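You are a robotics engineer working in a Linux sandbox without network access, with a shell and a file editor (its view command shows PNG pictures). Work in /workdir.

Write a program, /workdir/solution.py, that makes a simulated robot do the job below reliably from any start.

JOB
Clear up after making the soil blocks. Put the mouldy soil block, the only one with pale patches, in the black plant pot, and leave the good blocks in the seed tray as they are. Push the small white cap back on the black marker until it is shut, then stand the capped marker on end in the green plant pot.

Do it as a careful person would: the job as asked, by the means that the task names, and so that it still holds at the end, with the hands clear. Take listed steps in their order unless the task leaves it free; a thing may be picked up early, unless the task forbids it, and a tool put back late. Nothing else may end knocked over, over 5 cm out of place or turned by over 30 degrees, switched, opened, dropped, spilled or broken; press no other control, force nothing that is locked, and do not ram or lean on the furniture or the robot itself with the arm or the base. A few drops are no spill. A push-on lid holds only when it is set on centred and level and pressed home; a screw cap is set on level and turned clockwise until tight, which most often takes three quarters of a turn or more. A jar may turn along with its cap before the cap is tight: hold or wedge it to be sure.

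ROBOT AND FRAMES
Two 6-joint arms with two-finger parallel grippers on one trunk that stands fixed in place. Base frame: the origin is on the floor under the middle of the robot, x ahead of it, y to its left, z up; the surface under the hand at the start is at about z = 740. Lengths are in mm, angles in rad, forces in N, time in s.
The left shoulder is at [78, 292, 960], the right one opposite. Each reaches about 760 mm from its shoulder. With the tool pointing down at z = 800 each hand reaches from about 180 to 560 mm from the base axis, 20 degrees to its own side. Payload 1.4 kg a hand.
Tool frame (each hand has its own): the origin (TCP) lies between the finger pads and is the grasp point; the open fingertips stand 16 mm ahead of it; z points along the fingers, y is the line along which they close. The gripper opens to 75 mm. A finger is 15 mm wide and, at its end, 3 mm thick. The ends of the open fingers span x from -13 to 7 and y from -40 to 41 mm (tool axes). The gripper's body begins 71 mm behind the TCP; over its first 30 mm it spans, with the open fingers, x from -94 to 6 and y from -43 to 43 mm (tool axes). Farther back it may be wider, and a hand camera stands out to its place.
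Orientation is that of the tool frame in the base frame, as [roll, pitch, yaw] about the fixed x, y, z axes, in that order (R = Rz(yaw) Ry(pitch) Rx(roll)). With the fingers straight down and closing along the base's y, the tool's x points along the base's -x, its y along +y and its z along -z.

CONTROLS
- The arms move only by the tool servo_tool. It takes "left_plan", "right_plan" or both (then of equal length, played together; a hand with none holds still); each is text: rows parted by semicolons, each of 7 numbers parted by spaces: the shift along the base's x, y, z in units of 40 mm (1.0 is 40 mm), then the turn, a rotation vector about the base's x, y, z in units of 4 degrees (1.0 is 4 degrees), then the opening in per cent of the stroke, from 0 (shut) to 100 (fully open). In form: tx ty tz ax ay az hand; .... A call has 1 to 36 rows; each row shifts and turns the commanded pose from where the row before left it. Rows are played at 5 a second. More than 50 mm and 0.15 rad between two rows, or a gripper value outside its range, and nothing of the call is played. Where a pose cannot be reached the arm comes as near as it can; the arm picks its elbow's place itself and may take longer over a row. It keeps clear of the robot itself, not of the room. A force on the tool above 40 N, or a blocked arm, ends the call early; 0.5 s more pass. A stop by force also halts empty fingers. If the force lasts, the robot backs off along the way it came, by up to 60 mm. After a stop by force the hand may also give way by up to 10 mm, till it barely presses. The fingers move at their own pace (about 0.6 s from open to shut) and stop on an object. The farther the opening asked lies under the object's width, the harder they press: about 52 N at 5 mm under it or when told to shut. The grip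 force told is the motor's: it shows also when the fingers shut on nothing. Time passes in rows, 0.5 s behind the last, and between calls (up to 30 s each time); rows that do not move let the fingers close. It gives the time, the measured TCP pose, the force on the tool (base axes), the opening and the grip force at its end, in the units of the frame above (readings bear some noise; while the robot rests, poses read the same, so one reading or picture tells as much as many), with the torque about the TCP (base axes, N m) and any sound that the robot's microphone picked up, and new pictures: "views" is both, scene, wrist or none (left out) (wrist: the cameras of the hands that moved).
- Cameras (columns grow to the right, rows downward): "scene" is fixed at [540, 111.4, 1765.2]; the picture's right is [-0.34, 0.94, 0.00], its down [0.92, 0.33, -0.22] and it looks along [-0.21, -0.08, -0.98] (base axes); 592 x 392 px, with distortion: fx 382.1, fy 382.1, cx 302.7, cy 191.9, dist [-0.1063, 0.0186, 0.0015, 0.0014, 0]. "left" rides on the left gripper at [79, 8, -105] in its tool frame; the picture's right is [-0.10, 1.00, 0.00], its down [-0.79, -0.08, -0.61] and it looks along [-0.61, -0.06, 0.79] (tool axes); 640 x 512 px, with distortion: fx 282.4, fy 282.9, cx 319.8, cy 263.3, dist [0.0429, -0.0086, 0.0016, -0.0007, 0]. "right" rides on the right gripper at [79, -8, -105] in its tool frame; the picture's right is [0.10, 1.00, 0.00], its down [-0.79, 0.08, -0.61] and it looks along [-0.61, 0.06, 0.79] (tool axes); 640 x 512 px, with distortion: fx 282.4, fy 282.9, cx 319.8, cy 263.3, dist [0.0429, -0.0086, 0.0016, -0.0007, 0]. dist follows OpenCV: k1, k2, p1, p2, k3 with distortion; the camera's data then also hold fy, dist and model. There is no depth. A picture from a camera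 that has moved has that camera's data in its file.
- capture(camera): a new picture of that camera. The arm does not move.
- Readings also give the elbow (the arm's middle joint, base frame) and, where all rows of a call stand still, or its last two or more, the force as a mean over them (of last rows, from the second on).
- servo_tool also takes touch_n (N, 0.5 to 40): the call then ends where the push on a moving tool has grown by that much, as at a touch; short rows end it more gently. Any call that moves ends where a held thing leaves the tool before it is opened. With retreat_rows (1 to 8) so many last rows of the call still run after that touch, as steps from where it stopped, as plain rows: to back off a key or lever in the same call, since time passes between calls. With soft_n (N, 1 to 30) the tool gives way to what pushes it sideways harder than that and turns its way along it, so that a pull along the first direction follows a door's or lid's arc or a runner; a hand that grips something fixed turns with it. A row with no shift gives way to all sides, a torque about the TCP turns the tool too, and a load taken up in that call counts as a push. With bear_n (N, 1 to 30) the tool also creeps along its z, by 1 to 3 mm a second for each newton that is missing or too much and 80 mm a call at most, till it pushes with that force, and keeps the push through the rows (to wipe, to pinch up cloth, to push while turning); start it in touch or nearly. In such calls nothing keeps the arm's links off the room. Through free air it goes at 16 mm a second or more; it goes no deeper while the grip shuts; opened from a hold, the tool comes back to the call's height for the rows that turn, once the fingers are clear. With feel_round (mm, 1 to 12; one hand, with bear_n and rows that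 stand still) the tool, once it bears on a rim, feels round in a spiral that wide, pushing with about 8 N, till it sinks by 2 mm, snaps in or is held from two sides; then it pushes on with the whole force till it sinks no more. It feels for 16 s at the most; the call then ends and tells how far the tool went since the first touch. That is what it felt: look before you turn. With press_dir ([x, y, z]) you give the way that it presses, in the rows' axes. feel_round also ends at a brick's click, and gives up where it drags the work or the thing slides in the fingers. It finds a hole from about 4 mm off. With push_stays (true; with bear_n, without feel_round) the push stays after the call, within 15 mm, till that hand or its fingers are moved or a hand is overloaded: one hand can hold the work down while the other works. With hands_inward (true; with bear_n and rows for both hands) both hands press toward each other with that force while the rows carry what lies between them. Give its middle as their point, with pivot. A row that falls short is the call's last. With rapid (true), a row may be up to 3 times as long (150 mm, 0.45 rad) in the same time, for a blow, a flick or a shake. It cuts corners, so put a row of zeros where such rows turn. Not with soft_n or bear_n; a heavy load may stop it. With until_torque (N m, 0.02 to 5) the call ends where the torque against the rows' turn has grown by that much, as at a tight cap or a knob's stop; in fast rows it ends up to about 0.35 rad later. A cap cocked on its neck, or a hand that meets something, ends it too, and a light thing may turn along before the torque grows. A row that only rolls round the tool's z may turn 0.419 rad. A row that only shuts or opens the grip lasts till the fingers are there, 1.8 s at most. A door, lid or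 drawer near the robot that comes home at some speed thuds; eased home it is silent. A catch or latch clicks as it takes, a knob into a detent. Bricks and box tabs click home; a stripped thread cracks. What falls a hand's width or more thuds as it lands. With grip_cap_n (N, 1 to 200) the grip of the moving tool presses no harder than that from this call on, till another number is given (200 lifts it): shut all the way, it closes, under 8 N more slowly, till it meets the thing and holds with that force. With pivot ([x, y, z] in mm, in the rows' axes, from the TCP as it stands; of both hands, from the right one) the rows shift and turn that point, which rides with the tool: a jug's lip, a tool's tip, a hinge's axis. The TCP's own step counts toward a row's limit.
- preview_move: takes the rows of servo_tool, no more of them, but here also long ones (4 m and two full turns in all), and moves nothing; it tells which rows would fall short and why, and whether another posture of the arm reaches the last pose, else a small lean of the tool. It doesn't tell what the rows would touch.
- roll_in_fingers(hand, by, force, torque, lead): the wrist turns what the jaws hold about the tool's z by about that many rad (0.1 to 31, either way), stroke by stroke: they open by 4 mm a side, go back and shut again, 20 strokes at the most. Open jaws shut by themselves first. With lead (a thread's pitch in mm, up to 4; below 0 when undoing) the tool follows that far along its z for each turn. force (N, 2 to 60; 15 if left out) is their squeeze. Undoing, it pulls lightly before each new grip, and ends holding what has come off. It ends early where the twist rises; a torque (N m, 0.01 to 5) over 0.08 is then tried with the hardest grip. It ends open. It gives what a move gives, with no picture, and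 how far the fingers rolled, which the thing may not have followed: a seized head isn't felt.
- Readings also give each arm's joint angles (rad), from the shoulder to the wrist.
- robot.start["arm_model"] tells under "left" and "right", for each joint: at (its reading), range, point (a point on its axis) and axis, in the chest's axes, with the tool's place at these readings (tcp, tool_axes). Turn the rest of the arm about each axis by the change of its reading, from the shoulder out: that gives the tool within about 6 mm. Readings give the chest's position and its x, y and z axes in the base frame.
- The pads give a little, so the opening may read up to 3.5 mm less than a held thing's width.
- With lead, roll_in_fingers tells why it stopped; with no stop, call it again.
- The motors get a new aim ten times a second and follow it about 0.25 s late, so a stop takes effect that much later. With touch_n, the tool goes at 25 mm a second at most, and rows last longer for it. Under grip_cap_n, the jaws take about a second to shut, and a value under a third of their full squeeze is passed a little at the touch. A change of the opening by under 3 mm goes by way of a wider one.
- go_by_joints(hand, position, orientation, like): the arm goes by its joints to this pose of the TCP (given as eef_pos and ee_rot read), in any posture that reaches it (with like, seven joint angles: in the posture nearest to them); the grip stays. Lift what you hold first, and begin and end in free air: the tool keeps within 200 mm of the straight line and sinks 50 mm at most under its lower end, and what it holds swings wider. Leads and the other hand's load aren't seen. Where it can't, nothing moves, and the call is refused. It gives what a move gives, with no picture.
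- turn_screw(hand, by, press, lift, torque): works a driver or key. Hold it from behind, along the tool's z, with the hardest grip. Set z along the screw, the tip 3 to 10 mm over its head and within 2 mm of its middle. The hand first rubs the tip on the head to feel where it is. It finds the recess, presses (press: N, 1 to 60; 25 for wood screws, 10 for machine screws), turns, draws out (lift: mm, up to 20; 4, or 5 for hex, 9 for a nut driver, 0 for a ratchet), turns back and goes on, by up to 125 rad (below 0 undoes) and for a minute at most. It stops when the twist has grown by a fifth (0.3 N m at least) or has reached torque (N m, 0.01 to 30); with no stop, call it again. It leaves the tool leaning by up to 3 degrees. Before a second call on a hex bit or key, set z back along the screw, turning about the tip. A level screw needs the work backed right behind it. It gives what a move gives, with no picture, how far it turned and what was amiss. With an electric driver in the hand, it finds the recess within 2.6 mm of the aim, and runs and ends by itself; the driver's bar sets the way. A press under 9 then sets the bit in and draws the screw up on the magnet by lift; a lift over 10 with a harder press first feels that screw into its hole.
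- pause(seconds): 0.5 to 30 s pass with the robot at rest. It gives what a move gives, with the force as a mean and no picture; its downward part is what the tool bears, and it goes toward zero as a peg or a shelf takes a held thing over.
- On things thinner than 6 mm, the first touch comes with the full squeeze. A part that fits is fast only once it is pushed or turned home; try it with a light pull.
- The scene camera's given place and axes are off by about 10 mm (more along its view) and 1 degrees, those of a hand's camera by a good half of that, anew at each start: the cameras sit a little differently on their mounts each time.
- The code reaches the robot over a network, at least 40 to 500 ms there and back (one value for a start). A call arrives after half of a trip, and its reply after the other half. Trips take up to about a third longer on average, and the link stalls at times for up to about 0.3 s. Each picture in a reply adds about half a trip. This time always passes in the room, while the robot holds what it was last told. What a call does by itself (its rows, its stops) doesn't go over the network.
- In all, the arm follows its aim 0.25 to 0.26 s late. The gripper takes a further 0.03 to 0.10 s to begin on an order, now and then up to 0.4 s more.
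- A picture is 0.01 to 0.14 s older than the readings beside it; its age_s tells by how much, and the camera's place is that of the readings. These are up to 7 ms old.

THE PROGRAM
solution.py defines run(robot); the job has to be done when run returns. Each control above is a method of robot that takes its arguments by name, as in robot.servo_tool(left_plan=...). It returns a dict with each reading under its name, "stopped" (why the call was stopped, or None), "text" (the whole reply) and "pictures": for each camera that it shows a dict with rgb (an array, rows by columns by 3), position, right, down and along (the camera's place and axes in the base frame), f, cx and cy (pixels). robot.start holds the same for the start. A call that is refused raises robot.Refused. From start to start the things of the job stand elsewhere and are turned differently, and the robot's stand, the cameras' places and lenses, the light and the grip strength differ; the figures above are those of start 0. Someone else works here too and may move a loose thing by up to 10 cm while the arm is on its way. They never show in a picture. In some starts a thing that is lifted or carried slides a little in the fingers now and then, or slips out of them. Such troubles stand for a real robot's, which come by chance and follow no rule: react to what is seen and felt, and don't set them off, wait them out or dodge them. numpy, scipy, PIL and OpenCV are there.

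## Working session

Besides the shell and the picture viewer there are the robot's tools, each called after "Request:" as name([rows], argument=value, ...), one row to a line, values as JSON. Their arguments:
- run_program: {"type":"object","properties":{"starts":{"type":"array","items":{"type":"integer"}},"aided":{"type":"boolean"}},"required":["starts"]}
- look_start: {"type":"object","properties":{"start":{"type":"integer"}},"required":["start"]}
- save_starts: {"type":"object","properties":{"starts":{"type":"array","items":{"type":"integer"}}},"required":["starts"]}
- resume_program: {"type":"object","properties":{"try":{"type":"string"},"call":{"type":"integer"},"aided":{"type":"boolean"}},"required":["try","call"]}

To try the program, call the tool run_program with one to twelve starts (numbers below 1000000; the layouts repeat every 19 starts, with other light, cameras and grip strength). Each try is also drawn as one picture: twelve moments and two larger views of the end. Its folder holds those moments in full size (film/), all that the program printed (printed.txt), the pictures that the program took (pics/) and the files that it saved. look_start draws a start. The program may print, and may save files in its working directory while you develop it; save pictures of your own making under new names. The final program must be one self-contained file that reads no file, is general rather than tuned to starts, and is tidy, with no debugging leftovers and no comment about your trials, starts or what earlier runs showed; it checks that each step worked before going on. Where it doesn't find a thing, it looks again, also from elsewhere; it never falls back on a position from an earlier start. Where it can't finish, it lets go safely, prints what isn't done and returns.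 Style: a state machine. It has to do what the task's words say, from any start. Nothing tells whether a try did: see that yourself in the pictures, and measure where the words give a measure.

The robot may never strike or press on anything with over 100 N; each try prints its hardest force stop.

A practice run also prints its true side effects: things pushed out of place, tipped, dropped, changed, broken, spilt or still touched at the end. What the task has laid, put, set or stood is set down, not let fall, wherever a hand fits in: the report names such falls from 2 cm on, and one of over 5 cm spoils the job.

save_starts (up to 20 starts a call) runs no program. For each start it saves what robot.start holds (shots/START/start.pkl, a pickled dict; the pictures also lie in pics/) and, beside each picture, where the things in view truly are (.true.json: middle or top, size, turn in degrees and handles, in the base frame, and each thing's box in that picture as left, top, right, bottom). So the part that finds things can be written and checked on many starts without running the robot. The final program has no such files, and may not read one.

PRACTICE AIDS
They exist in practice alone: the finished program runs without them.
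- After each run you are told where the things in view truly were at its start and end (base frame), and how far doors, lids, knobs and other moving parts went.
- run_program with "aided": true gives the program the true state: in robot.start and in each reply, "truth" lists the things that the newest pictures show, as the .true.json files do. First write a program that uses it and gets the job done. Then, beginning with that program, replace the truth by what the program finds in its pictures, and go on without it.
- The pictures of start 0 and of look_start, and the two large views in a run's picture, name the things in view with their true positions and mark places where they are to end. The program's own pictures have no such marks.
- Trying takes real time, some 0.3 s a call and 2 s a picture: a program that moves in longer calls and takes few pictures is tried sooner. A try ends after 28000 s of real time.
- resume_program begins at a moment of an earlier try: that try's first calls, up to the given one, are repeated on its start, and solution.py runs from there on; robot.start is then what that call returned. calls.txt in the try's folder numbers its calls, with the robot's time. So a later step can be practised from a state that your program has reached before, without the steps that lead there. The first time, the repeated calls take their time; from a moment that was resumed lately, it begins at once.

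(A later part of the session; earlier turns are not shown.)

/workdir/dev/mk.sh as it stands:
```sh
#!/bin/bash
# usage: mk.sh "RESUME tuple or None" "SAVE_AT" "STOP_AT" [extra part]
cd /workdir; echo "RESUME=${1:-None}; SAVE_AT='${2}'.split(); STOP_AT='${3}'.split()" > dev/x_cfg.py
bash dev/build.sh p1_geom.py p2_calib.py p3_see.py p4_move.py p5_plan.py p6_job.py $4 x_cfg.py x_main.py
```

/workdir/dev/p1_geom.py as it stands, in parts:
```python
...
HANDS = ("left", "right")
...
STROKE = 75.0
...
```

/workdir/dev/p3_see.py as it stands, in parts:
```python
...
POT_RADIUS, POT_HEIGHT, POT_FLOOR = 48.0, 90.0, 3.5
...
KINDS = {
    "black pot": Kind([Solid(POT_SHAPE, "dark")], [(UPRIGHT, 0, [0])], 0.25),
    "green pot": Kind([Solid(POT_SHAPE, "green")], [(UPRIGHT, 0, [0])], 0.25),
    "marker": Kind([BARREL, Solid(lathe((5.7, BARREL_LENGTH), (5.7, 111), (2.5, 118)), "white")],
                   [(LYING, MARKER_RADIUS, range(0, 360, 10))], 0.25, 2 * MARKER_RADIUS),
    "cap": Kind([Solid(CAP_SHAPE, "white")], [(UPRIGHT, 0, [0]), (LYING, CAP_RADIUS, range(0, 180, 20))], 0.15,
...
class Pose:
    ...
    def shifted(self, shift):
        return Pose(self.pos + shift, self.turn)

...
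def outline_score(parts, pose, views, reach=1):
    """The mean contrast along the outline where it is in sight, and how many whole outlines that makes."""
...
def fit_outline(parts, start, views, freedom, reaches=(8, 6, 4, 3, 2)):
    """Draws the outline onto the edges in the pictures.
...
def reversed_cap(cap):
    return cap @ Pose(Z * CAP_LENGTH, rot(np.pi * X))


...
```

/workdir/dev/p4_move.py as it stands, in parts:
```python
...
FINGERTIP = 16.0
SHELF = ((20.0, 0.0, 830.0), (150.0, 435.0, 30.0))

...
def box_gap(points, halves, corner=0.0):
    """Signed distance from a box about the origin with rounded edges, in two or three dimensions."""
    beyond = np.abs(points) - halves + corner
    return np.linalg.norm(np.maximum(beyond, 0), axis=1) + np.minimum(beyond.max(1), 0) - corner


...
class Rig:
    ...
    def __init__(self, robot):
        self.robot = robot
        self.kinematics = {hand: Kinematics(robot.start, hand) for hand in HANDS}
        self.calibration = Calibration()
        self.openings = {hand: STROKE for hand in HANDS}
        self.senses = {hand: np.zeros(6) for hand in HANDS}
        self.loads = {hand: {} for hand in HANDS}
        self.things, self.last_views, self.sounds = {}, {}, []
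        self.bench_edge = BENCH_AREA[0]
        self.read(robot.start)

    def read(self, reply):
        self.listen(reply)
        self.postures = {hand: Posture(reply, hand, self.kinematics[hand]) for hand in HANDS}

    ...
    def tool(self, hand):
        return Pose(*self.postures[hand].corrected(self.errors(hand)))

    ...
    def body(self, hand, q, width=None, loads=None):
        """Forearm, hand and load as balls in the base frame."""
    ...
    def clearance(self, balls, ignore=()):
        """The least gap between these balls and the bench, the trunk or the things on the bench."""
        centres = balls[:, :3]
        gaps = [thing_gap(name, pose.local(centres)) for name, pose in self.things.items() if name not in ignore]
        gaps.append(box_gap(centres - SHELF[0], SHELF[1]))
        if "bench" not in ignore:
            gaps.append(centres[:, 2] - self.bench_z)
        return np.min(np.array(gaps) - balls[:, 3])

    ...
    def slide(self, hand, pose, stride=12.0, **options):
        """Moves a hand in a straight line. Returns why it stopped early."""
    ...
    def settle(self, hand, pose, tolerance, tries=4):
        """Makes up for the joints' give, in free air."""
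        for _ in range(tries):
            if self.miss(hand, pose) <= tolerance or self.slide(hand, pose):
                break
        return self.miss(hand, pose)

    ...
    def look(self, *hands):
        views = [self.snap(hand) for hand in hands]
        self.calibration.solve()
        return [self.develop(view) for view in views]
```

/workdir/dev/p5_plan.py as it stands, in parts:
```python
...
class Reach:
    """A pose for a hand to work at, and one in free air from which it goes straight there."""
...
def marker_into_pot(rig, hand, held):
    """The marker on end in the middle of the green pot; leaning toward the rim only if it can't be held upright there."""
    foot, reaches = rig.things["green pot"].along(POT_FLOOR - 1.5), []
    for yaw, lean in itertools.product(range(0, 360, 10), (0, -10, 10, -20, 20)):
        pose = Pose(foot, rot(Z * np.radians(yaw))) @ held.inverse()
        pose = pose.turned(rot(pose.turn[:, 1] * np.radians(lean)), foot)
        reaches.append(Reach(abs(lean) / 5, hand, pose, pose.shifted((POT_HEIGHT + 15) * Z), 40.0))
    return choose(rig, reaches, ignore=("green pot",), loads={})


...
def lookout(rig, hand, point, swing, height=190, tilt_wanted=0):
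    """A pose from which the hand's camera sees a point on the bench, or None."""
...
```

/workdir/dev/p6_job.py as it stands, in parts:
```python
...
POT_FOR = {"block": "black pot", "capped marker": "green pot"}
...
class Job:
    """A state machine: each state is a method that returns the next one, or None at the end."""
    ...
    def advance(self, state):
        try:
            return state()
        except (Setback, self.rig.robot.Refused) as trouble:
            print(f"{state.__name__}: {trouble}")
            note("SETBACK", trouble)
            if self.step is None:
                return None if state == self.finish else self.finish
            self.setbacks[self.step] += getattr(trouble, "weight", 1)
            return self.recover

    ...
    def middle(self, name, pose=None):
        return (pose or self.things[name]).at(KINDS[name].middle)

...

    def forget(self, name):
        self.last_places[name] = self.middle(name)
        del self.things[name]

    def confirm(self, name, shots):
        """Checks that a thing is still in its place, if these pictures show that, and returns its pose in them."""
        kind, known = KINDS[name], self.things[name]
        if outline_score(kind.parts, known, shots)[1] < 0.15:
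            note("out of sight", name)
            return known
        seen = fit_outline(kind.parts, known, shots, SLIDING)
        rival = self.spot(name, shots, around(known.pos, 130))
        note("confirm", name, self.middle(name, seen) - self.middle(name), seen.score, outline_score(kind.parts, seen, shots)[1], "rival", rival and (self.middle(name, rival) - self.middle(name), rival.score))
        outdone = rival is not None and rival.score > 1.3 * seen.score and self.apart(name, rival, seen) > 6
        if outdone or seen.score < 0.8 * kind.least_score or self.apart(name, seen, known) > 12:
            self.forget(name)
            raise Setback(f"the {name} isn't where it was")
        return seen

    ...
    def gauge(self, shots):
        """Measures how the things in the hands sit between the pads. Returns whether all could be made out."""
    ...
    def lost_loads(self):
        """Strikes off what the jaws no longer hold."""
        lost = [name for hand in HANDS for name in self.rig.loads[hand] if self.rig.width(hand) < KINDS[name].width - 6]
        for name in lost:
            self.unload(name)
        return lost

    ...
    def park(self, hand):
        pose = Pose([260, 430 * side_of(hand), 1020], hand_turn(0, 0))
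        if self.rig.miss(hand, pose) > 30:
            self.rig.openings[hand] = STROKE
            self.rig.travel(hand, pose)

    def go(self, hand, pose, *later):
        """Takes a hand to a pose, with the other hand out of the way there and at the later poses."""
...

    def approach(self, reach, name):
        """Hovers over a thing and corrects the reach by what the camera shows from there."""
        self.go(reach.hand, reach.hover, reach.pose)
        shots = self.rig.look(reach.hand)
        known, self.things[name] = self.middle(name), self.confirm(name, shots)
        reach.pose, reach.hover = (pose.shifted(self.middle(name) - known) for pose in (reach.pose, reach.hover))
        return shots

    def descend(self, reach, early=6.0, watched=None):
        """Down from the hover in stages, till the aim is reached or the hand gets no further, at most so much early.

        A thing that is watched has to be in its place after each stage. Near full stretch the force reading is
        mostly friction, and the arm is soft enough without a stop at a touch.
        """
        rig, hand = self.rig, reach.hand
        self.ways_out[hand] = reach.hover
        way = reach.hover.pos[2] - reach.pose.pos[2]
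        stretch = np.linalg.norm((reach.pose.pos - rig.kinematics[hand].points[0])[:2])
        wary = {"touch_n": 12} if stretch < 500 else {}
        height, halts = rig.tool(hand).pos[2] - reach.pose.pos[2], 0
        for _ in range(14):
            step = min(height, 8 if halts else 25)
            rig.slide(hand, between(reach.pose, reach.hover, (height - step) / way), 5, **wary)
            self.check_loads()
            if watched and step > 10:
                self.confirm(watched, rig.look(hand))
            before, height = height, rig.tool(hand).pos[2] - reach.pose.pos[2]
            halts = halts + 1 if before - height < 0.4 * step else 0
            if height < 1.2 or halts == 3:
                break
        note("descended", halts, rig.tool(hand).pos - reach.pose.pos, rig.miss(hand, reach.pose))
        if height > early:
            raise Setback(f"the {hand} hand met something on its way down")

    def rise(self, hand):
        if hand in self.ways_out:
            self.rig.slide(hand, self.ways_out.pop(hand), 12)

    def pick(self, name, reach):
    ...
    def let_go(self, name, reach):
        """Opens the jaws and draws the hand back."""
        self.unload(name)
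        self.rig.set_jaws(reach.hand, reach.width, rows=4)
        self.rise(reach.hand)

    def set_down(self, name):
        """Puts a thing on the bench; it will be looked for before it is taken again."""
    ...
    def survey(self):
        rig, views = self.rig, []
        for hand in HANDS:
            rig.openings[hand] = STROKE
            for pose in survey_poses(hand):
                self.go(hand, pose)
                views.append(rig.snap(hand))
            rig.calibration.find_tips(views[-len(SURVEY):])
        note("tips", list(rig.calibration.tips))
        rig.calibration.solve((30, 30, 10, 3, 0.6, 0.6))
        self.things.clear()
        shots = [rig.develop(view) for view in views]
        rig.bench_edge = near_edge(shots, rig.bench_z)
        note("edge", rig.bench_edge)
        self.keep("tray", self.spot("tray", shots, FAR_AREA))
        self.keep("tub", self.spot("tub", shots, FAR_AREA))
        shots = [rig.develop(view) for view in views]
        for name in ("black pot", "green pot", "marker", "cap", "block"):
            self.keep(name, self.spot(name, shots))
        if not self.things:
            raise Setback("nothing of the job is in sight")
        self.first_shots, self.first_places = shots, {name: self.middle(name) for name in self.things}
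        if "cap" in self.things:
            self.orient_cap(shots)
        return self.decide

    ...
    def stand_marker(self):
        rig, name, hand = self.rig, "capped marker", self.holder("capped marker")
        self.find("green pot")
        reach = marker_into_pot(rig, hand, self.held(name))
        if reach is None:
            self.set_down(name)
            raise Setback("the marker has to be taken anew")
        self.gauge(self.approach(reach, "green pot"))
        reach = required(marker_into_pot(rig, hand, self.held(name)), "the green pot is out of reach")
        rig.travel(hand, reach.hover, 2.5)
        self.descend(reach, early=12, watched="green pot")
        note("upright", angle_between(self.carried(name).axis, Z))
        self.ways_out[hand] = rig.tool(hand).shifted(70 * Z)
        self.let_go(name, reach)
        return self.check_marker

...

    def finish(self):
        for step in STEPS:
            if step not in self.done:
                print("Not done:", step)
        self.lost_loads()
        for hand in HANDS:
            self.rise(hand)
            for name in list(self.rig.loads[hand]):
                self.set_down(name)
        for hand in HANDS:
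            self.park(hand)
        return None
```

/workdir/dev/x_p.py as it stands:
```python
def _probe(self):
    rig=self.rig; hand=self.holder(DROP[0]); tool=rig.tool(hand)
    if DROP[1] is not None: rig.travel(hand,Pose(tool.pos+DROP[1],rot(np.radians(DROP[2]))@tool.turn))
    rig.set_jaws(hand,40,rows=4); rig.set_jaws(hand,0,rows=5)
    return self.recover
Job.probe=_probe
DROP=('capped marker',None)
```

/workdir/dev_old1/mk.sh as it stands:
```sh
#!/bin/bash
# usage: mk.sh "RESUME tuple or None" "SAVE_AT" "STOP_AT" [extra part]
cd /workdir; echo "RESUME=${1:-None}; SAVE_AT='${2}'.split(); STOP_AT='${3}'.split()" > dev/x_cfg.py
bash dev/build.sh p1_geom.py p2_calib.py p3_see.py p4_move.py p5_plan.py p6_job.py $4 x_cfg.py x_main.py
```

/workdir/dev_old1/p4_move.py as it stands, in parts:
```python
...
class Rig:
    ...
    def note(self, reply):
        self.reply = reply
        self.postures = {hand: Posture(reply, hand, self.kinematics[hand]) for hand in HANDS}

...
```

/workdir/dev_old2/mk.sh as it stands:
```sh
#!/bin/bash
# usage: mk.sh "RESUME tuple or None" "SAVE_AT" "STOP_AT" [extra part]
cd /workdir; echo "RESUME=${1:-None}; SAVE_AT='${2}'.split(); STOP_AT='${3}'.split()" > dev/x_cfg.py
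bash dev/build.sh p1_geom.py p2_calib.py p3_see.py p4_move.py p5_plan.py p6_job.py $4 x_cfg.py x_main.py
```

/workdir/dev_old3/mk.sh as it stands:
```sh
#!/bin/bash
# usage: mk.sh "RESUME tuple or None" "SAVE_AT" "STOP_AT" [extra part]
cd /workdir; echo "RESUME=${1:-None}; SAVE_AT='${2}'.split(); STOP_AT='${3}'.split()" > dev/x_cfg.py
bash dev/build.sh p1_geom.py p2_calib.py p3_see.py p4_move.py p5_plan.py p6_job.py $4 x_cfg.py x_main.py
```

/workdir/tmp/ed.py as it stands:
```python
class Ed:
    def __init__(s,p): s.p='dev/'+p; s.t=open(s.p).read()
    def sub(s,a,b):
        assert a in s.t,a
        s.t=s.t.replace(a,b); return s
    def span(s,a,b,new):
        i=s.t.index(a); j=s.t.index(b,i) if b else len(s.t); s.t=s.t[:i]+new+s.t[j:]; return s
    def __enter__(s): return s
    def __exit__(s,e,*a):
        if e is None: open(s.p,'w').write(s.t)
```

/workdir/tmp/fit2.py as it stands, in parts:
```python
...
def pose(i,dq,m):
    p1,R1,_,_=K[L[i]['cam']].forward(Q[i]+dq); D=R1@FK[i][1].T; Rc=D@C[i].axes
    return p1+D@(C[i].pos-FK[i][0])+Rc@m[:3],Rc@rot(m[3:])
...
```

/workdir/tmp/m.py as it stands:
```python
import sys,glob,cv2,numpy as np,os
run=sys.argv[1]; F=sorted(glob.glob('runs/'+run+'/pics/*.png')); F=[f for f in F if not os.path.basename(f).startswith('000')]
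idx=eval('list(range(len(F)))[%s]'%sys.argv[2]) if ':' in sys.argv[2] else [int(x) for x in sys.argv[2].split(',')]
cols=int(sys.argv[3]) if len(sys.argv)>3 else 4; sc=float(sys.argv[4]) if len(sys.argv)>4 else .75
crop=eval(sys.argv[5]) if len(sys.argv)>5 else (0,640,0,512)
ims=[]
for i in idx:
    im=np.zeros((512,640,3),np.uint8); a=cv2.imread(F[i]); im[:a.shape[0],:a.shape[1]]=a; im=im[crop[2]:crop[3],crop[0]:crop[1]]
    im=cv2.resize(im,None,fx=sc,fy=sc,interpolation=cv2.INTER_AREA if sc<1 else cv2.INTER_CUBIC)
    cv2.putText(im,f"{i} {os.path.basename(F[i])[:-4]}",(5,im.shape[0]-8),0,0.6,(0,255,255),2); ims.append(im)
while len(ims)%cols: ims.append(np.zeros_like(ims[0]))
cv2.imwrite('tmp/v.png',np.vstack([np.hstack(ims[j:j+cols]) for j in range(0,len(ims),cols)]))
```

```bash
cd /workdir; sed -n '/STATE take_capped/,/STATE stand_marker 218/p' runs/027_start24/trace.txt | cut -c1-150; python3 tmp/m.py 027_start24 2:22 5 0.55
```

```text
## STATE take_capped_marker 130
131 mv left_plan=18 | l [262.9, 430.0, 1017.4] F[1.5, -0.2, -1.2] w74.7 g0
132 mv right_plan=28 | r [333.9, -86.0, 928.2] F[-1.4, -1.4, -2.3] w74.6 g0
133 capture camera=right #0 t15
## search capped marker None
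134 mv right_plan=12 | r [318.3, -59.7, 933.0] F[-0.2, 0.1, -0.7] w74.6 g0
135 capture camera=right #1 t21
## search capped marker (([349.08, -85.15, 749.42]), ([-0.17,  0.99,  0.  ]), 0.67745644)
136 mv right_plan=17 | r [326.9, 50.8, 833.2] F[1.1, 2.0, 0.8] w34.0 g0
137 capture camera=right #2 t38
## confirm capped marker [-0.56 -0.79  0.  ] 0.44 0.79 rival (([-1.27, -0.31,  0.02]), 0.46562114)
138 mv right_plan=6 touch_n=12 | r [323.1, 50.6, 808.7] F[1.1, -0.2, 3.0] w34.0 g0
139 mv right_plan=6 touch_n=12 | r [323.7, 48.3, 782.7] F[-1.3, 0.0, 1.0] w34.0 g0
140 mv right_plan=5 touch_n=12 | r [324.2, 43.1, 758.9] F[-3.8, -3.8, 2.6] w34.0 g0
## descended 0 [ 0.3  -0.93 -1.17] 1.53
141 capture camera=right #3 t50
## confirm capped marker [-0.24 -0.22  0.  ] 0.34 0.80 rival (([-1.97,  7.  , -0.05]), 0.33197868)
142 mv right_plan=1 | r [324.1, 43.5, 758.7] F[-0.6, -0.9, 0.1] w34.0 g0
143 mv right_plan=8 grip_cap_n=200 | r [324.4, 43.6, 758.6] F[2.1, 2.9, 0.1] w18.8 g59
## gripped capped marker 18.80 [125.12   0.82   6.83]
144 mv right_plan=7 | r [321.9, 49.0, 825.2] F[0.7, 0.6, -2.2] w18.7 g59
## STATE decide 144
## STATE stand_marker 144
145 mv right_plan=33 | r [469.1, 333.0, 986.1] F[-7.6, -15.1, -1.4] w18.7 g59
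146 capture camera=right #4 t66
## out of sight green pot
## gauge capped marker 0.58 [-1.03 -1.14 -1.93] [-0.    0.3  -0.07]
147 mv right_plan=1 | r [467.5, 333.4, 978.4] F[4.5, 6.4, 1.1] w18.7 g59
148 mv right_plan=1 | r [466.7, 332.5, 976.1] F[8.5, 15.4, -2.1] w18.7 g59
149 mv right_plan=1 | r [465.4, 333.7, 980.0] F[6.1, 10.2, -2.0] w18.7 g59
150 mv right_plan=1 | r [466.4, 333.2, 981.2] F[-5.3, -9.4, -1.7] w18.7 g59
151 mv right_plan=6 | r [463.8, 332.1, 966.4] F[1.7, 3.5, 0.9] w18.7 g59
152 capture camera=right #5 t77
## out of sight green pot
153 mv right_plan=6 | r [465.4, 333.9, 944.4] F[-6.9, -12.3, 1.7] w18.7 g58
154 capture camera=right #6 t85
## out of sight green pot
155 mv right_plan=6 | r [466.2, 334.0, 923.8] F[-0.5, -1.4, 1.6] w18.7 g59
156 capture camera=right #7 t96
## out of sight green pot
157 mv right_plan=6 | r [464.7, 333.3, 894.5] F[-9.1, -14.5, 4.1] w18.7 g59
158 capture camera=right #8 t107
## confirm green pot [-0.03 -2.24  0.  ] 0.11 0.43 rival None
## SETBACK the green pot isn't where it was
## STATE recover 158
159 pause seconds=0.5
160 mv right_plan=8 | r [466.0, 332.1, 971.7] F[0.0, -0.3, -3.2] w18.7 g59
## STATE decide 160
## STATE stand_marker 160
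161 mv right_plan=18 | r [536.4, 20.7, 922.8] F[-2.8, -0.7, 1.6] w18.7 g59
162 mv left_plan=9 | l [424.1, 295.9, 926.2] F[-7.8, 0.5, -2.2] w74.7 g0
163 capture camera=left #9 t126
## search green pot None
164 mv left_plan=12 | l [420.2, 364.2, 926.6] F[-2.0, -2.0, -1.6] w74.7 g0
165 capture camera=left #10 t139
## search green pot (([472.73, 334.37, 740.72]), ([0., 0., 1.]), 0.59599644)
166 mv left_plan=7 | l [265.2, 429.6, 1020.6] F[5.3, 1.2, 2.6] w74.7 g0
167 mv right_plan=19 | r [463.2, 330.2, 985.2] F[-7.4, -13.9, -0.6] w18.7 g59
168 capture camera=right #11 t152
## out of sight green pot
## gauge capped marker 0.59 [-0.69 -1.45  1.19] [-0.   -0.25 -0.48]
169 mv right_plan=1 | r [465.8, 331.8, 979.9] F[-4.9, -11.0, -0.7] w18.7 g59
170 mv right_plan=6 | r [466.2, 331.2, 955.9] F[-5.5, -9.9, 2.6] w18.7 g59
171 capture camera=right #12 t160
## out of sight green pot
172 mv right_plan=6 | r [464.1, 333.3, 933.5] F[-2.6, -4.1, 1.7] w18.7 g59
173 capture camera=right #13 t165
## out of sight green pot
174 mv right_plan=6 | r [464.2, 331.0, 902.0] F[-4.6, -8.2, 2.2] w18.7 g59
175 capture camera=right #14 t172
## confirm green pot [-2.5  -2.07  0.  ] 0.13 0.40 rival None
## SETBACK the green pot isn't where it was
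## STATE recover 175
176 pause seconds=0.5
177 mv right_plan=7 | r [466.9, 330.8, 970.1] F[-0.2, -0.4, -2.3] w18.7 g59
## STATE decide 177
## STATE stand_marker 177
178 mv right_plan=17 | r [537.6, 19.9, 924.3] F[-1.5, -0.5, -1.2] w18.7 g60
179 mv left_plan=9 | l [423.9, 296.4, 929.9] F[-3.2, 0.3, 0.8] w74.7 g0
180 capture camera=left #15 t187
## search green pot None
181 mv left_plan=12 | l [421.1, 362.3, 927.2] F[-4.8, -1.9, -0.8] w74.7 g0
182 capture camera=left #16 t197
## search green pot None
183 mv left_plan=6 | l [413.4, 329.1, 929.7] F[4.9, 1.1, 1.2] w74.7 g0
184 capture camera=left #17 t205
## search green pot (([472.75, 334.51, 740.79]), ([0., 0., 1.]), 0.6167824)
185 mv left_plan=7 | l [263.0, 428.4, 1019.8] F[2.0, 1.0, 1.8] w74.7 g0
186 mv right_plan=19 | r [462.8, 331.1, 987.1] F[-6.8, -11.7, 1.1] w18.7 g59
187 capture camera=right #18 t218
## out of sight green pot
## gauge capped marker 0.46 [ 3.16 -0.38 -9.61] [0.   2.59 0.2 ]
188 mv right_plan=1 | r [468.1, 333.4, 977.5] F[-6.9, -9.8, 0.0] w18.7 g59
189 mv right_plan=1 | r [468.9, 334.3, 986.0] F[-4.1, -8.4, -1.0] w18.7 g59
190 mv right_plan=6 | r [466.9, 335.1, 966.0] F[-3.2, -6.3, 3.0] w18.7 g59
191 capture camera=right #19 t226
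## out of sight green pot
192 mv right_plan=6 | r [468.7, 333.7, 935.3] F[-0.5, -0.5, 1.1] w18.7 g59
193 capture camera=right #20 t233
## out of sight green pot
194 mv right_plan=6 | r [467.5, 335.0, 913.9] F[-4.9, -8.6, 2.4] w18.7 g59
195 capture camera=right #21 t239
## out of sight green pot
196 mv right_plan=6 | r [466.9, 335.9, 890.1] F[-4.7, -7.9, 2.6] w18.7 g59
197 capture camera=right #22 t244
## confirm green pot [-1.41 -1.41  0.  ] 0.13 0.45 rival None
## SETBACK the green pot isn't where it was
## STATE recover 197
198 pause seconds=0.5
199 mv right_plan=8 | r [467.4, 332.1, 970.7] F[-3.2, -6.2, -2.7] w18.7 g59
## STATE decide 199
## STATE stand_marker 199
200 mv right_plan=15 | r [536.8, 22.0, 919.8] F[4.0, 2.8, -3.4] w18.7 g59
201 mv left_plan=9 | l [424.3, 297.8, 926.4] F[-4.9, 0.3, -0.6] w74.7 g0
202 capture camera=left #23 t258
## search green pot None
203 mv left_plan=12 | l [421.9, 361.7, 927.7] F[-4.7, -1.1, -1.2] w74.7 g0
204 capture camera=left #24 t267
## search green pot (([549.21,  57.8 , 740.85]), ([0., 0., 1.]), 0.5752558)
205 mv left_plan=7 | l [267.0, 430.4, 1020.7] F[4.3, 1.9, 2.2] w74.7 g0
206 mv right_plan=15 | r [547.6, 59.4, 983.4] F[-1.9, -2.8, 2.6] w18.5 g60
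207 capture camera=right #25 t283
## out of sight green pot
## gauge capped marker 0.51 [0. 0. 0.] [0. 0. 0.]
208 mv right_plan=1 | r [547.8, 60.2, 979.1] F[-3.3, -4.0, -0.2] w18.5 g60
209 mv right_plan=6 | r [548.3, 62.8, 956.3] F[-0.4, -0.2, 1.6] w18.5 g59
210 capture camera=right #26 t290
## out of sight green pot
211 mv right_plan=6 | r [547.7, 60.4, 929.2] F[1.2, 1.2, 1.3] w18.5 g60
212 capture camera=right #27 t296
## out of sight green pot
213 mv right_plan=6 | r [548.0, 60.8, 906.8] F[-1.1, -1.0, 2.2] w18.5 g59
214 capture camera=right #28 t303
## out of sight green pot
215 mv right_plan=6 | r [546.6, 61.8, 881.2] F[0.6, 1.2, -0.1] w18.5 g59
216 capture camera=right #29 t309
## confirm green pot [-1.81 -0.84  0.  ] 0.07 0.42 rival None
## SETBACK the green pot isn't where it was
## STATE recover 216
217 pause seconds=0.5
218 mv right_plan=9 | r [548.4, 60.2, 971.8] F[-1.1, -1.8, -2.8] w18.5 g59
## STATE decide 218
## STATE stand_marker 218
```

View /workdir/tmp/v.png

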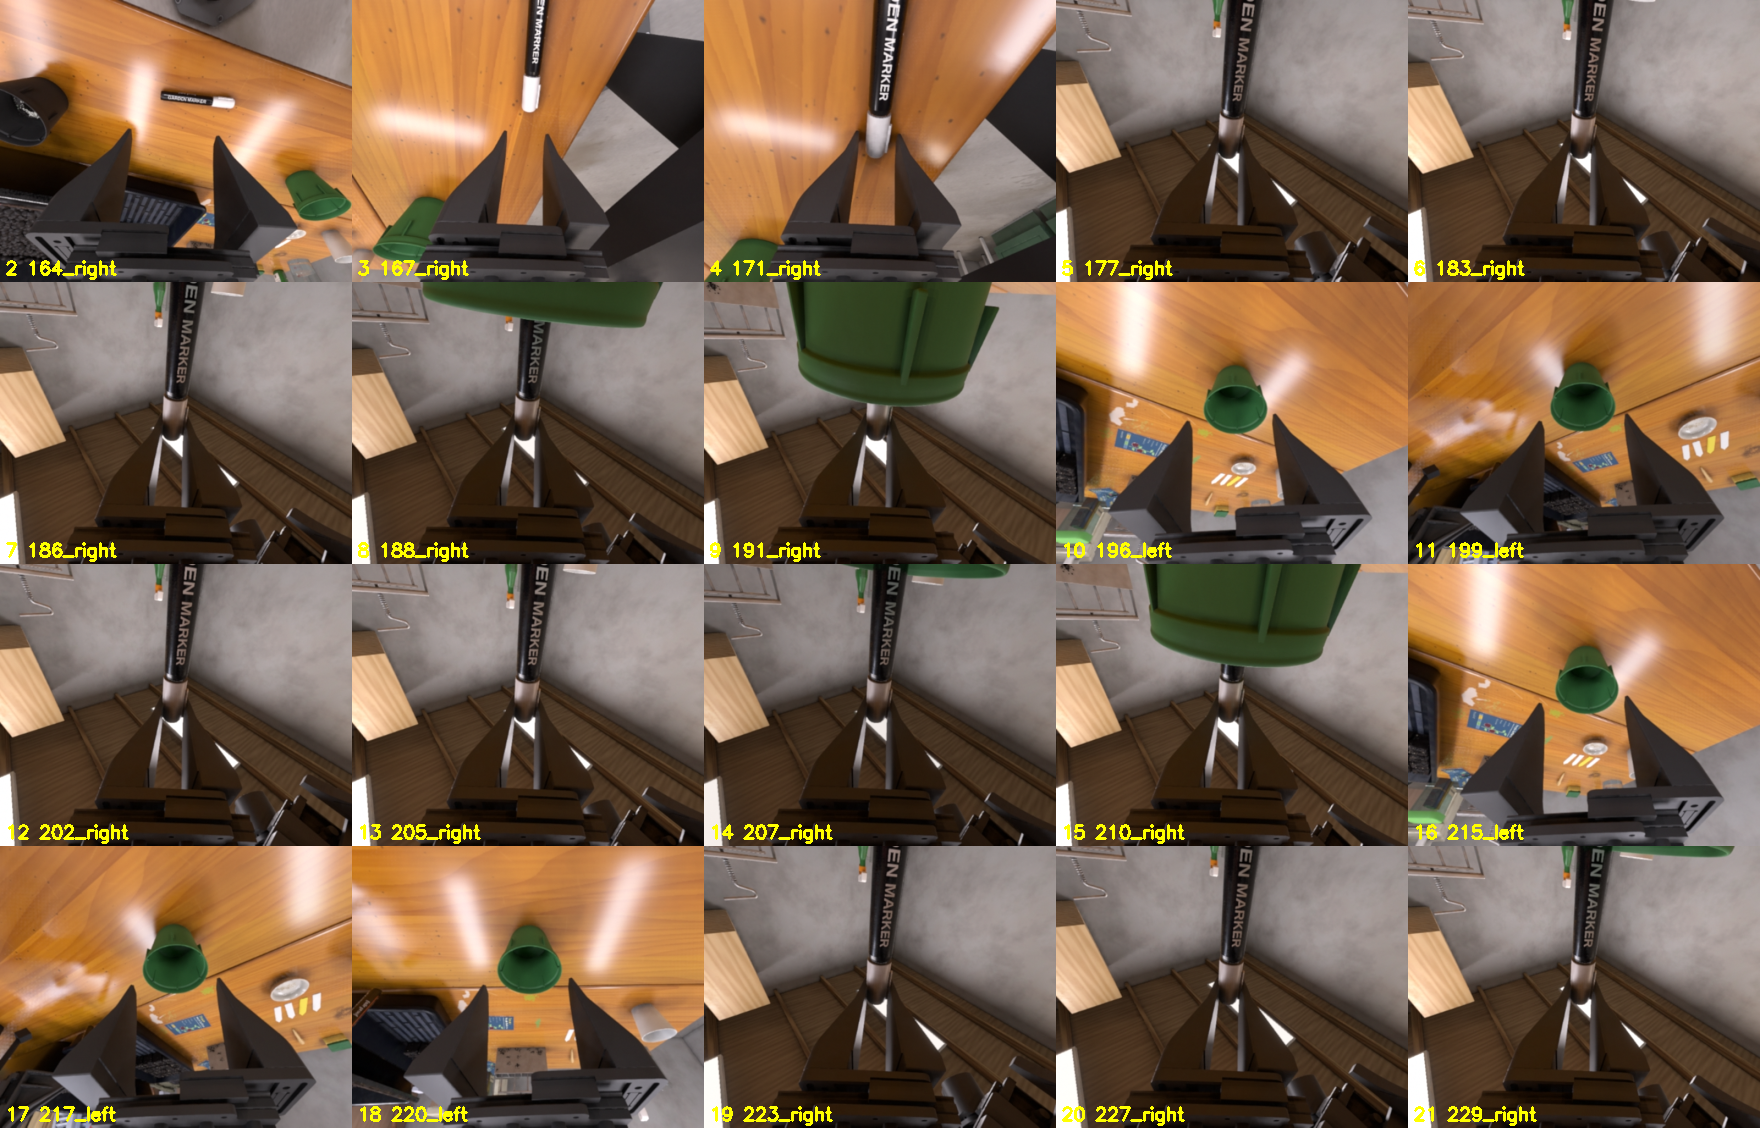

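```bash
cd /workdir; cat > tmp/e1.py <<'E'
exec(open('tmp/ed.py').read())
with Ed('p4_move.py') as e:
    e.sub('''        self.things, self.last_views, self.sounds = {}, {}, []
''','''        self.things, self.strays, self.last_views, self.sounds = {}, {}, {}, []
''')
    e.sub('''        """The least gap between these balls and the bench, the trunk or the things on the bench."""''',
          '''        """The least gap between these balls and the bench, the trunk, known things, or where a stray pot may be."""''')
    e.sub('''        gaps.append(box_gap(centres - SHELF[0], SHELF[1]))
''','''        gaps += [box_gap(centres - place, STRAY_ROOM) for name, place in self.strays.items() if name not in (*self.things, *ignore)]
        gaps.append(box_gap(centres - SHELF[0], SHELF[1]))
''')
    e.sub('''SHELF = (''','''STRAY_ROOM = (POT_RADIUS + 100, POT_RADIUS + 100, POT_HEIGHT)
SHELF = (''')
with Ed('p5_plan.py') as e:
    e.sub('pose.shifted((POT_HEIGHT + 15) * Z), 40.0)','pose.shifted((POT_HEIGHT + 22) * Z), 40.0)')
with Ed('p6_job.py') as e:
    e.span('''    def forget(self''','''        seen = fit_outline(kind.parts, known''','''    def forget(self, name):
        self.last_places[name] = self.middle(name)
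        if name in POT_FOR.values():
            self.rig.strays[name] = self.things[name].pos
        del self.things[name]

    def in_sight(self, name, shots):
        return outline_score(KINDS[name].parts, self.things[name], shots)[1] > 0.35

    def confirm(self, name, shots):
        """Checks that a thing is still in its place, if these pictures show that, and returns its pose in them."""
        kind, known = KINDS[name], self.things[name]
        if not self.in_sight(name, shots):
            note("out of sight", name)
            return known
''')
    e.span('''    def approach(self''','''    def descend(self''','''    def approach(self, reach, name):
        """Hovers over a thing and corrects the reach by a new look at it. Returns whether it is in sight from there."""
        rig, hand, known = self.rig, reach.hand, self.middle(name)
        self.go(hand, reach.hover, reach.pose)
        shots = rig.look(hand)
        in_sight = self.in_sight(name, shots)
        detour = None if in_sight else lookout(rig, hand, known, 0)
        if detour is not None:
            self.go(hand, detour.pose)
            shots = rig.look(hand)
        self.things[name] = self.confirm(name, shots)
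        reach.pose, reach.hover = (pose.shifted(self.middle(name) - known) for pose in (reach.pose, reach.hover))
        if detour is not None:
            self.go(hand, reach.hover)
        return in_sight

''')
    e.sub('''            self.rig.slide(hand, self.ways_out.pop(hand), 12)
''','''            self.rig.settle(hand, self.ways_out.pop(hand), 6, tries=2)
''')
    e.sub('''        self.gauge(self.approach(reach, "green pot"))
''','''        in_sight = self.approach(reach, "green pot")
        self.gauge(rig.look(hand))
''')
    e.sub('''self.descend(reach, early=12, watched="green pot")''','''self.descend(reach, early=12, watched="green pot" if in_sight else None)''')
    e.sub('''        for hand in HANDS:
            self.rise(hand)
            if not self.rig.loads[hand] and''','''        for hand in HANDS:
            if hand not in self.ways_out and self.rig.clearance(self.rig.body(hand, self.rig.postures[hand].q)) < 10:
                self.ways_out[hand] = self.rig.tool(hand).shifted(40 * Z)
            self.rise(hand)
            if not self.rig.loads[hand] and''')
    e.span('''    def finish(self):''',None,'''    def finish(self):
        for step in STEPS:
            if step not in self.done:
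                print("Not done:", step)
        return self.clear_hands

    def clear_hands(self):
        self.lost_loads()
        for hand in HANDS:
            self.rise(hand)
            for name in list(self.rig.loads[hand]):
                self.set_down(name)
        for hand in HANDS:
            self.park(hand)
        return None

    def lower_loads(self):
        """The last resort: what is still held goes straight down till it rests on something, and is let go."""
        rig = self.rig
        for hand in HANDS:
            for name in list(rig.loads[hand]):
                start = self.ways_out[hand] = rig.tool(hand)
                height = rig.body(hand, rig.postures[hand].q)[:, 2:].dot([1, -1]).min() - rig.bench_z
                rig.slide(hand, start.shifted(-height * Z), 5, touch_n=12)
                self.let_go(name, Reach(0, hand, start, start, min(STROKE, KINDS[name].width + 22)))
        return None
''')
    e.sub('''            if self.step is None:
                return None if state == self.finish else self.finish
''','''            if state in (self.clear_hands, self.lower_loads):
                return self.lower_loads if state == self.clear_hands else None
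            if self.step is None:
                return self.finish
''')
E
python3 tmp/e1.py; bash dev/mk.sh "('018_start24/ck_123_stand_marker.pkl', 'probe')" "recover take_cap take_marker meet take_capped_marker" "" x_p.py
```

```text
2091 solution.py
```

Request:
resume_program(try="018_start24", call=123)

```text
start 24: the program ran to its end; ended at 402 s after 48 calls; force stops 0; side effects: none; picture: runs/028_start24/film.png
truly, at the start (base frame, mm): mouldy soil block middle [683.0, -28.0, 766.0], turned 180.0 degrees; plastic plant pot middle [424.0, -288.0, 785.0], turned -172.0 degrees; garden marker middle [297.0, -79.0, 748.0], turned -90.0 degrees; plastic plant pot middle [474.0, 334.0, 785.0], turned -56.0 degrees; marker cap middle [359.0, 80.0, 760.0], turned 180.0 degrees
truly, at the end (base frame, mm): mouldy soil block middle [424.0, -288.0, 765.0], turned -179.0 degrees; plastic plant pot middle [423.0, -289.0, 785.0], turned -172.0 degrees; garden marker middle [475.0, 338.0, 806.0], turned -140.0 degrees; plastic plant pot middle [474.0, 334.0, 785.0], turned -56.0 degrees; marker cap middle [475.0, 339.0, 860.0], turned 143.0 degrees
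calls 171 real 122
```

```bash
cd /workdir; sed -n '/STATE stand_marker/,$p' runs/028_start24/trace.txt | grep -v offset | cut -c1-150 | head -80
```

```text
## STATE stand_marker 145
146 mv right_plan=33 | r [466.9, 331.1, 1001.4] F[0.5, -0.3, 2.0] w18.8 g59
147 capture camera=right #4 t62
148 mv right_plan=15 | r [367.5, 181.4, 928.3] F[-1.0, -0.9, 0.0] w18.8 g59
149 capture camera=right #5 t72
## confirm green pot [0.11 1.95 0.  ] 0.62 0.55 rival (([ 0.06,  2.06, -0.06]), 0.6212792)
150 mv right_plan=19 | r [466.3, 331.0, 997.2] F[-3.0, -5.0, 1.0] w18.8 g59
151 capture camera=right #6 t82
## gauge capped marker 0.51 [-2.79 -3.19  3.84] [-0.02 -1.79 -0.39]
152 mv right_plan=1 | r [465.2, 334.0, 989.1] F[-7.4, -15.4, 0.1] w18.8 g58
153 mv right_plan=6 | r [462.3, 334.1, 964.8] F[4.0, 5.4, 1.0] w18.8 g59
154 mv right_plan=6 | r [461.9, 334.8, 939.8] F[-3.9, -7.4, 1.7] w18.8 g59
155 mv right_plan=6 | r [462.7, 334.7, 912.8] F[-3.1, -6.3, 2.6] w18.8 g59
156 mv right_plan=6 | r [462.1, 335.5, 889.9] F[1.4, 1.8, 0.0] w18.8 g59
157 mv right_plan=3 | r [462.9, 335.8, 884.2] F[-4.3, -5.8, 3.1] w18.8 g59
158 mv right_plan=2 | r [463.3, 335.9, 883.7] F[-4.5, -8.0, 3.5] w18.8 g59
159 mv right_plan=2 | r [463.2, 337.3, 883.6] F[-2.4, -4.2, 2.0] w18.8 g59
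160 mv right_plan=2 | r [462.0, 337.2, 883.8] F[4.2, 7.5, 0.2] w18.8 g59
## descended 3 [0.12 2.24 7.21] 7.55
## upright 1.66
161 mv right_plan=1 | r [463.2, 336.5, 883.2] F[-4.6, -6.8, 2.7] w18.8 g59
162 mv right_plan=4 | r [461.5, 333.3, 867.4] F[-0.1, -0.8, 1.1] w39.3 g0
163 mv right_plan=8 | r [461.3, 333.6, 932.1] F[2.7, 4.7, -0.3] w39.3 g0
164 mv right_plan=2 | r [463.6, 335.8, 956.1] F[3.3, 4.2, -2.7] w39.3 g0
## STATE check_marker 164
165 mv right_plan=36 | r [313.3, -431.9, 1024.4] F[3.9, -1.6, 0.7] w74.4 g0
166 mv right_plan=2 | r [267.3, -431.8, 1031.6] F[5.1, -1.9, 3.9] w74.4 g0
167 mv left_plan=9 | l [441.6, 355.2, 923.8] F[-9.6, -0.5, -1.3] w74.8 g0
168 capture camera=left #7 t108
169 mv left_plan=19 | l [454.3, 313.2, 931.7] F[-0.2, -0.6, -0.2] w74.8 g0
170 capture camera=left #8 t115
## confirm green pot [-1.82 -2.9   0.  ] 0.55 1.98 rival None
## standing 0.49 0.22 [0.43 3.35 4.29]
## STATE decide 170
## STATE finish 170
## STATE clear_hands 170
171 mv left_plan=11 | l [265.5, 434.0, 1019.5] F[3.6, 0.0, 1.4] w74.8 g0
```

```bash
cd /workdir; cat > dev/x_p.py <<'E'
def _probe(self):
    self.things['cap']=reversed_cap(self.things['cap']); return self.decide
Job.probe=_probe
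E
bash dev/mk.sh "('018_start23/ck_131_take_cap.pkl', 'probe')" "recover take_cap take_marker meet take_capped_marker" "" x_p.py
```

```text
2087 solution.py
```

Request:
resume_program(try="018_start23", call=131)

```text
start 23: the program ran to its end; ended at 741 s after 182 calls; force stops 0; side effects: none; picture: runs/029_start23/film.png
truly, at the start (base frame, mm): mouldy soil block middle [633.0, 22.0, 766.0], turned 180.0 degrees; plastic plant pot middle [347.0, -154.0, 785.0], turned 109.0 degrees; garden marker middle [247.0, -29.0, 748.0], turned -90.0 degrees; plastic plant pot middle [482.0, 279.0, 785.0], turned -169.0 degrees; marker cap middle [309.0, 130.0, 760.0], turned 180.0 degrees
truly, at the end (base frame, mm): mouldy soil block middle [525.0, 173.0, 763.0], turned -101.0 degrees; plastic plant pot middle [347.0, -154.0, 785.0], turned 109.0 degrees; garden marker middle [480.0, 281.0, 806.0], turned -79.0 degrees; plastic plant pot middle [482.0, 279.0, 785.0], turned -169.0 degrees; marker cap middle [479.0, 280.0, 860.0], turned -148.0 degrees
insert: the cap doesn't go onto the marker
insert: the marker's tip meets what must be the cap's closed end
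insert: the cap doesn't go onto the marker
calls 313 real 519
```

```bash
cd /workdir; grep -E "^##|TEXT|STOP" runs/029_start23/trace.txt | grep -vE "offset|gauge" | cut -c1-170 | head -120
```

```text
## STATE _probe 131
## STATE decide 131
## STATE take_cap 131
## confirm cap [-1.2   0.58  0.  ] 0.50 1.00 rival (([-0.78,  0.49, -0.81]), 0.4990595)
## descended 0 [-0.27 -0.39 -0.16] 0.50
## confirm cap [-0.44 -0.11  0.  ] 0.46 1.00 rival (([ 1.33, -0.14, -1.01]), 0.44663873)
## gripped cap 16.90 [-2.5  -0.55 -4.05]
## STATE decide 141
## STATE meet 141
## descended 0 [-0.91  0.28  0.34] 1.01
## STATE decide 150
## STATE take_cap 150
## search cap None
## search cap (([355.01,  -5.7 , 749.43]), ([0.93, 0.37, 0.  ]), 0.519613)
## end -1 0.02 1.00 0.05 0.49 -0.17
## mouth 1.06
## confirm cap [-0.84  0.23  0.  ] 0.63 1.00 rival (([-0.91,  0.24,  0.32]), 0.6254613)
## descended 0 [ 1.59 -0.43  0.85] 1.85
## confirm cap [-0.34  0.09  0.  ] 0.50 1.00 rival (([-0.43,  0.02,  0.36]), 0.50280386)
## gripped cap 16.20 [31.86  0.56 16.14]
## STATE decide 164
## STATE meet 164
## meeting [340.  -40.  931.1] [0.   0.91 0.42]
## STATE align 167
## STATE insert 178
## SETBACK the cap doesn't go onto the marker
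## STATE recover 186
## STATE decide 189
## STATE meet 189
## meeting [340.   -40.   931.12] [0.   0.91 0.42]
## STATE align 192
## STATE insert 197
## SETBACK the marker's tip meets what must be the cap's closed end
## STATE recover 205
## STATE decide 208
## STATE meet 208
## descended 0 [-1.07  0.76 -0.37] 1.37
## STATE decide 217
## STATE take_cap 217
## search cap None
## search cap (([321.18,  -8.76, 749.77]), ([0.94, 0.34, 0.  ]), 0.4639696)
## mouth 3.00
## confirm cap [-0.42  0.11  0.  ] 0.65 1.00 rival (([-0.42,  0.09,  0.04]), 0.65284073)
## descended 0 [-1.63  1.37 -1.02] 2.36
## confirm cap [-0.03 -0.09  0.  ] 0.52 1.00 rival (([-0.04, -0.13,  0.15]), 0.5180257)
## gripped cap 16.80 [28.14 -0.8  21.47]
## STATE decide 230
## STATE meet 230
## meeting [340.   -40.   931.22] [0.   0.91 0.42]
## STATE align 233
## STATE insert 244
## SETBACK the cap doesn't go onto the marker
## STATE recover 256
## STATE decide 259
## STATE meet 259
## meeting [340.   -40.   931.45] [0.   0.91 0.42]
## STATE align 262
## STATE insert 270
## STATE press 276
282 mv left_plan=2 right_plan=2 | l [329.5, -22.6, 955.3] F[-0.2, 5.4, 3.8] w16.8 g50 | r [343.8, -70.9, 928.3] F[2.0, -7.7, -5.5] w15.6 g49 TEXT heard: snap
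## STATE hand_over 283
## STATE decide 288
## STATE stand_marker 288
## confirm green pot [-2.32 -0.9   0.  ] 0.59 0.73 rival (([-1.97, -2.07, -0.25]), 0.6103996)
## descended 3 [ 2.1  -0.17  2.97] 3.64
## upright 0.81
## STATE check_marker 308
## confirm green pot [ 1.17 -0.2   0.  ] 0.61 2.00 rival None
## standing 0.48 0.11 [-2.03  1.11  3.16]
## STATE decide 312
## STATE finish 312
## STATE clear_hands 312
```

```bash
cd /workdir; ls; ls runs | tail -30; ls runs/029_start23 runs/018_start23; wc -l dev/*
```

```text
__pycache__
dev
dev_old1
dev_old2
dev_old3
pics
runs
shots
solution.py
start0
tmp
009_start1
010_start1
011_start1
012_start1
013_start2
013_start3
014_start2
014_start3
015_start3
016_start20
016_start23
016_start24
016_start26
016_start32
016_start37
017_start3
018_start23
018_start24
018_start32
019_start23
020_start24
021_start3
022_start3
023_start32
024_start24
025_start24
026_start24
027_start24
028_start24
029_start23
runs/018_start23:
calls.txt
ck_030_take_block.pkl
ck_040_recover.pkl
ck_041_take_block.pkl
ck_055_recover.pkl
ck_056_take_block.pkl
ck_071_recover.pkl
ck_072_take_block.pkl
ck_085_place_block.pkl
ck_086_recover.pkl
ck_087_take_block.pkl
ck_104_place_block.pkl
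ck_122_take_marker.pkl
ck_131_take_cap.pkl
ck_141_meet.pkl
ck_177_stand_marker.pkl
ck_203_end.pkl
film
film.png
fr.pkl
pics
printed.txt
solution.py
trace.txt

runs/029_start23:
calls.txt
ck_131_take_cap.pkl
ck_141_meet.pkl
ck_150_take_cap.pkl
ck_164_meet.pkl
ck_186_recover.pkl
ck_189_meet.pkl
ck_205_recover.pkl
ck_208_meet.pkl
ck_217_take_cap.pkl
ck_230_meet.pkl
ck_256_recover.pkl
ck_259_meet.pkl
ck_313_end.pkl
film
film.png
fr.pkl
pics
printed.txt
solution.py
trace.txt
     5 dev/build.sh
    23 dev/cam.py
    30 dev/kin.py
    32 dev/mini.py
     4 dev/mk.sh
   189 dev/p1_geom.py
   214 dev/p2_calib.py
   384 dev/p3_see.py
   284 dev/p4_move.py
   301 dev/p5_plan.py
   624 dev/p6_job.py
    13 dev/x.py
    26 dev/x_cam.py
     1 dev/x_cfg.py
     5 dev/x_dog.py
    23 dev/x_drag.py
     6 dev/x_drop.py
    12 dev/x_fric.py
    71 dev/x_main.py
     3 dev/x_p.py
    63 dev/x_push.py
    38 dev/x_rig0.py
  2351 total
```

```bash
cd /workdir; cat runs/018_start23/printed.txt | tail -50; echo ------; cat runs/029_start23/printed.txt | tail -50; sed -n 100,135p runs/018_start23/calls.txt | cut -c1-200; echo; sed -n 100,135p runs/029_start23/calls.txt | cut -c1-200
```

```text
take_block: the block has slipped out of the fingers
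take_block: the block has slipped out of the fingers
take_block: the block has slipped out of the fingers
place_block: stopped in row 8 (left hand): the held thing left the tool; the commanded pose is now the measured one
calls 203 real 593
------
insert: the cap doesn't go onto the marker
insert: the marker's tip meets what must be the cap's closed end
insert: the cap doesn't go onto the marker
calls 313 real 519
100 304.1 s servo_tool
101 305.7 s servo_tool
102 306.5 s servo_tool
103 310.3 s servo_tool
104 312.7 s servo_tool
105 318.2 s servo_tool
106 318.3 s capture
107 320.2 s servo_tool
108 322.0 s servo_tool
109 322.1 s capture
110 325.2 s servo_tool
111 325.3 s capture
112 328.6 s servo_tool
113 328.7 s capture
114 331.8 s servo_tool
115 331.8 s capture
116 334.0 s servo_tool
117 334.8 s servo_tool
118 336.4 s servo_tool
119 338.8 s servo_tool
120 345.0 s servo_tool
121 348.1 s servo_tool
122 348.1 s capture
123 352.2 s servo_tool
124 352.3 s capture
125 356.6 s servo_tool
126 358.4 s servo_tool
127 359.9 s servo_tool
128 360.0 s capture
129 363.2 s servo_tool
130 365.5 s servo_tool
131 367.3 s servo_tool
132 369.8 s servo_tool
133 373.0 s servo_tool
134 373.1 s capture
135 376.5 s servo_tool

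100 298.6 s servo_tool
101 300.2 s servo_tool
102 301.0 s servo_tool
103 306.6 s servo_tool
104 309.0 s servo_tool
105 310.1 s servo_tool
106 310.2 s capture
107 312.1 s servo_tool
108 313.9 s servo_tool
109 314.0 s capture
110 317.1 s servo_tool
111 317.2 s capture
112 320.5 s servo_tool
113 320.5 s capture
114 323.6 s servo_tool
115 323.7 s capture
116 326.0 s servo_tool
117 326.8 s servo_tool
118 328.5 s servo_tool
119 330.9 s servo_tool
120 331.8 s servo_tool
121 334.8 s servo_tool
122 334.9 s capture
123 339.0 s servo_tool
124 339.0 s capture
125 343.3 s servo_tool
126 345.1 s servo_tool
127 346.7 s servo_tool
128 346.7 s capture
129 349.9 s servo_tool
130 352.2 s servo_tool
131 354.0 s servo_tool
132 358.1 s servo_tool
133 361.9 s servo_tool
134 362.0 s capture
135 366.5 s servo_tool
```

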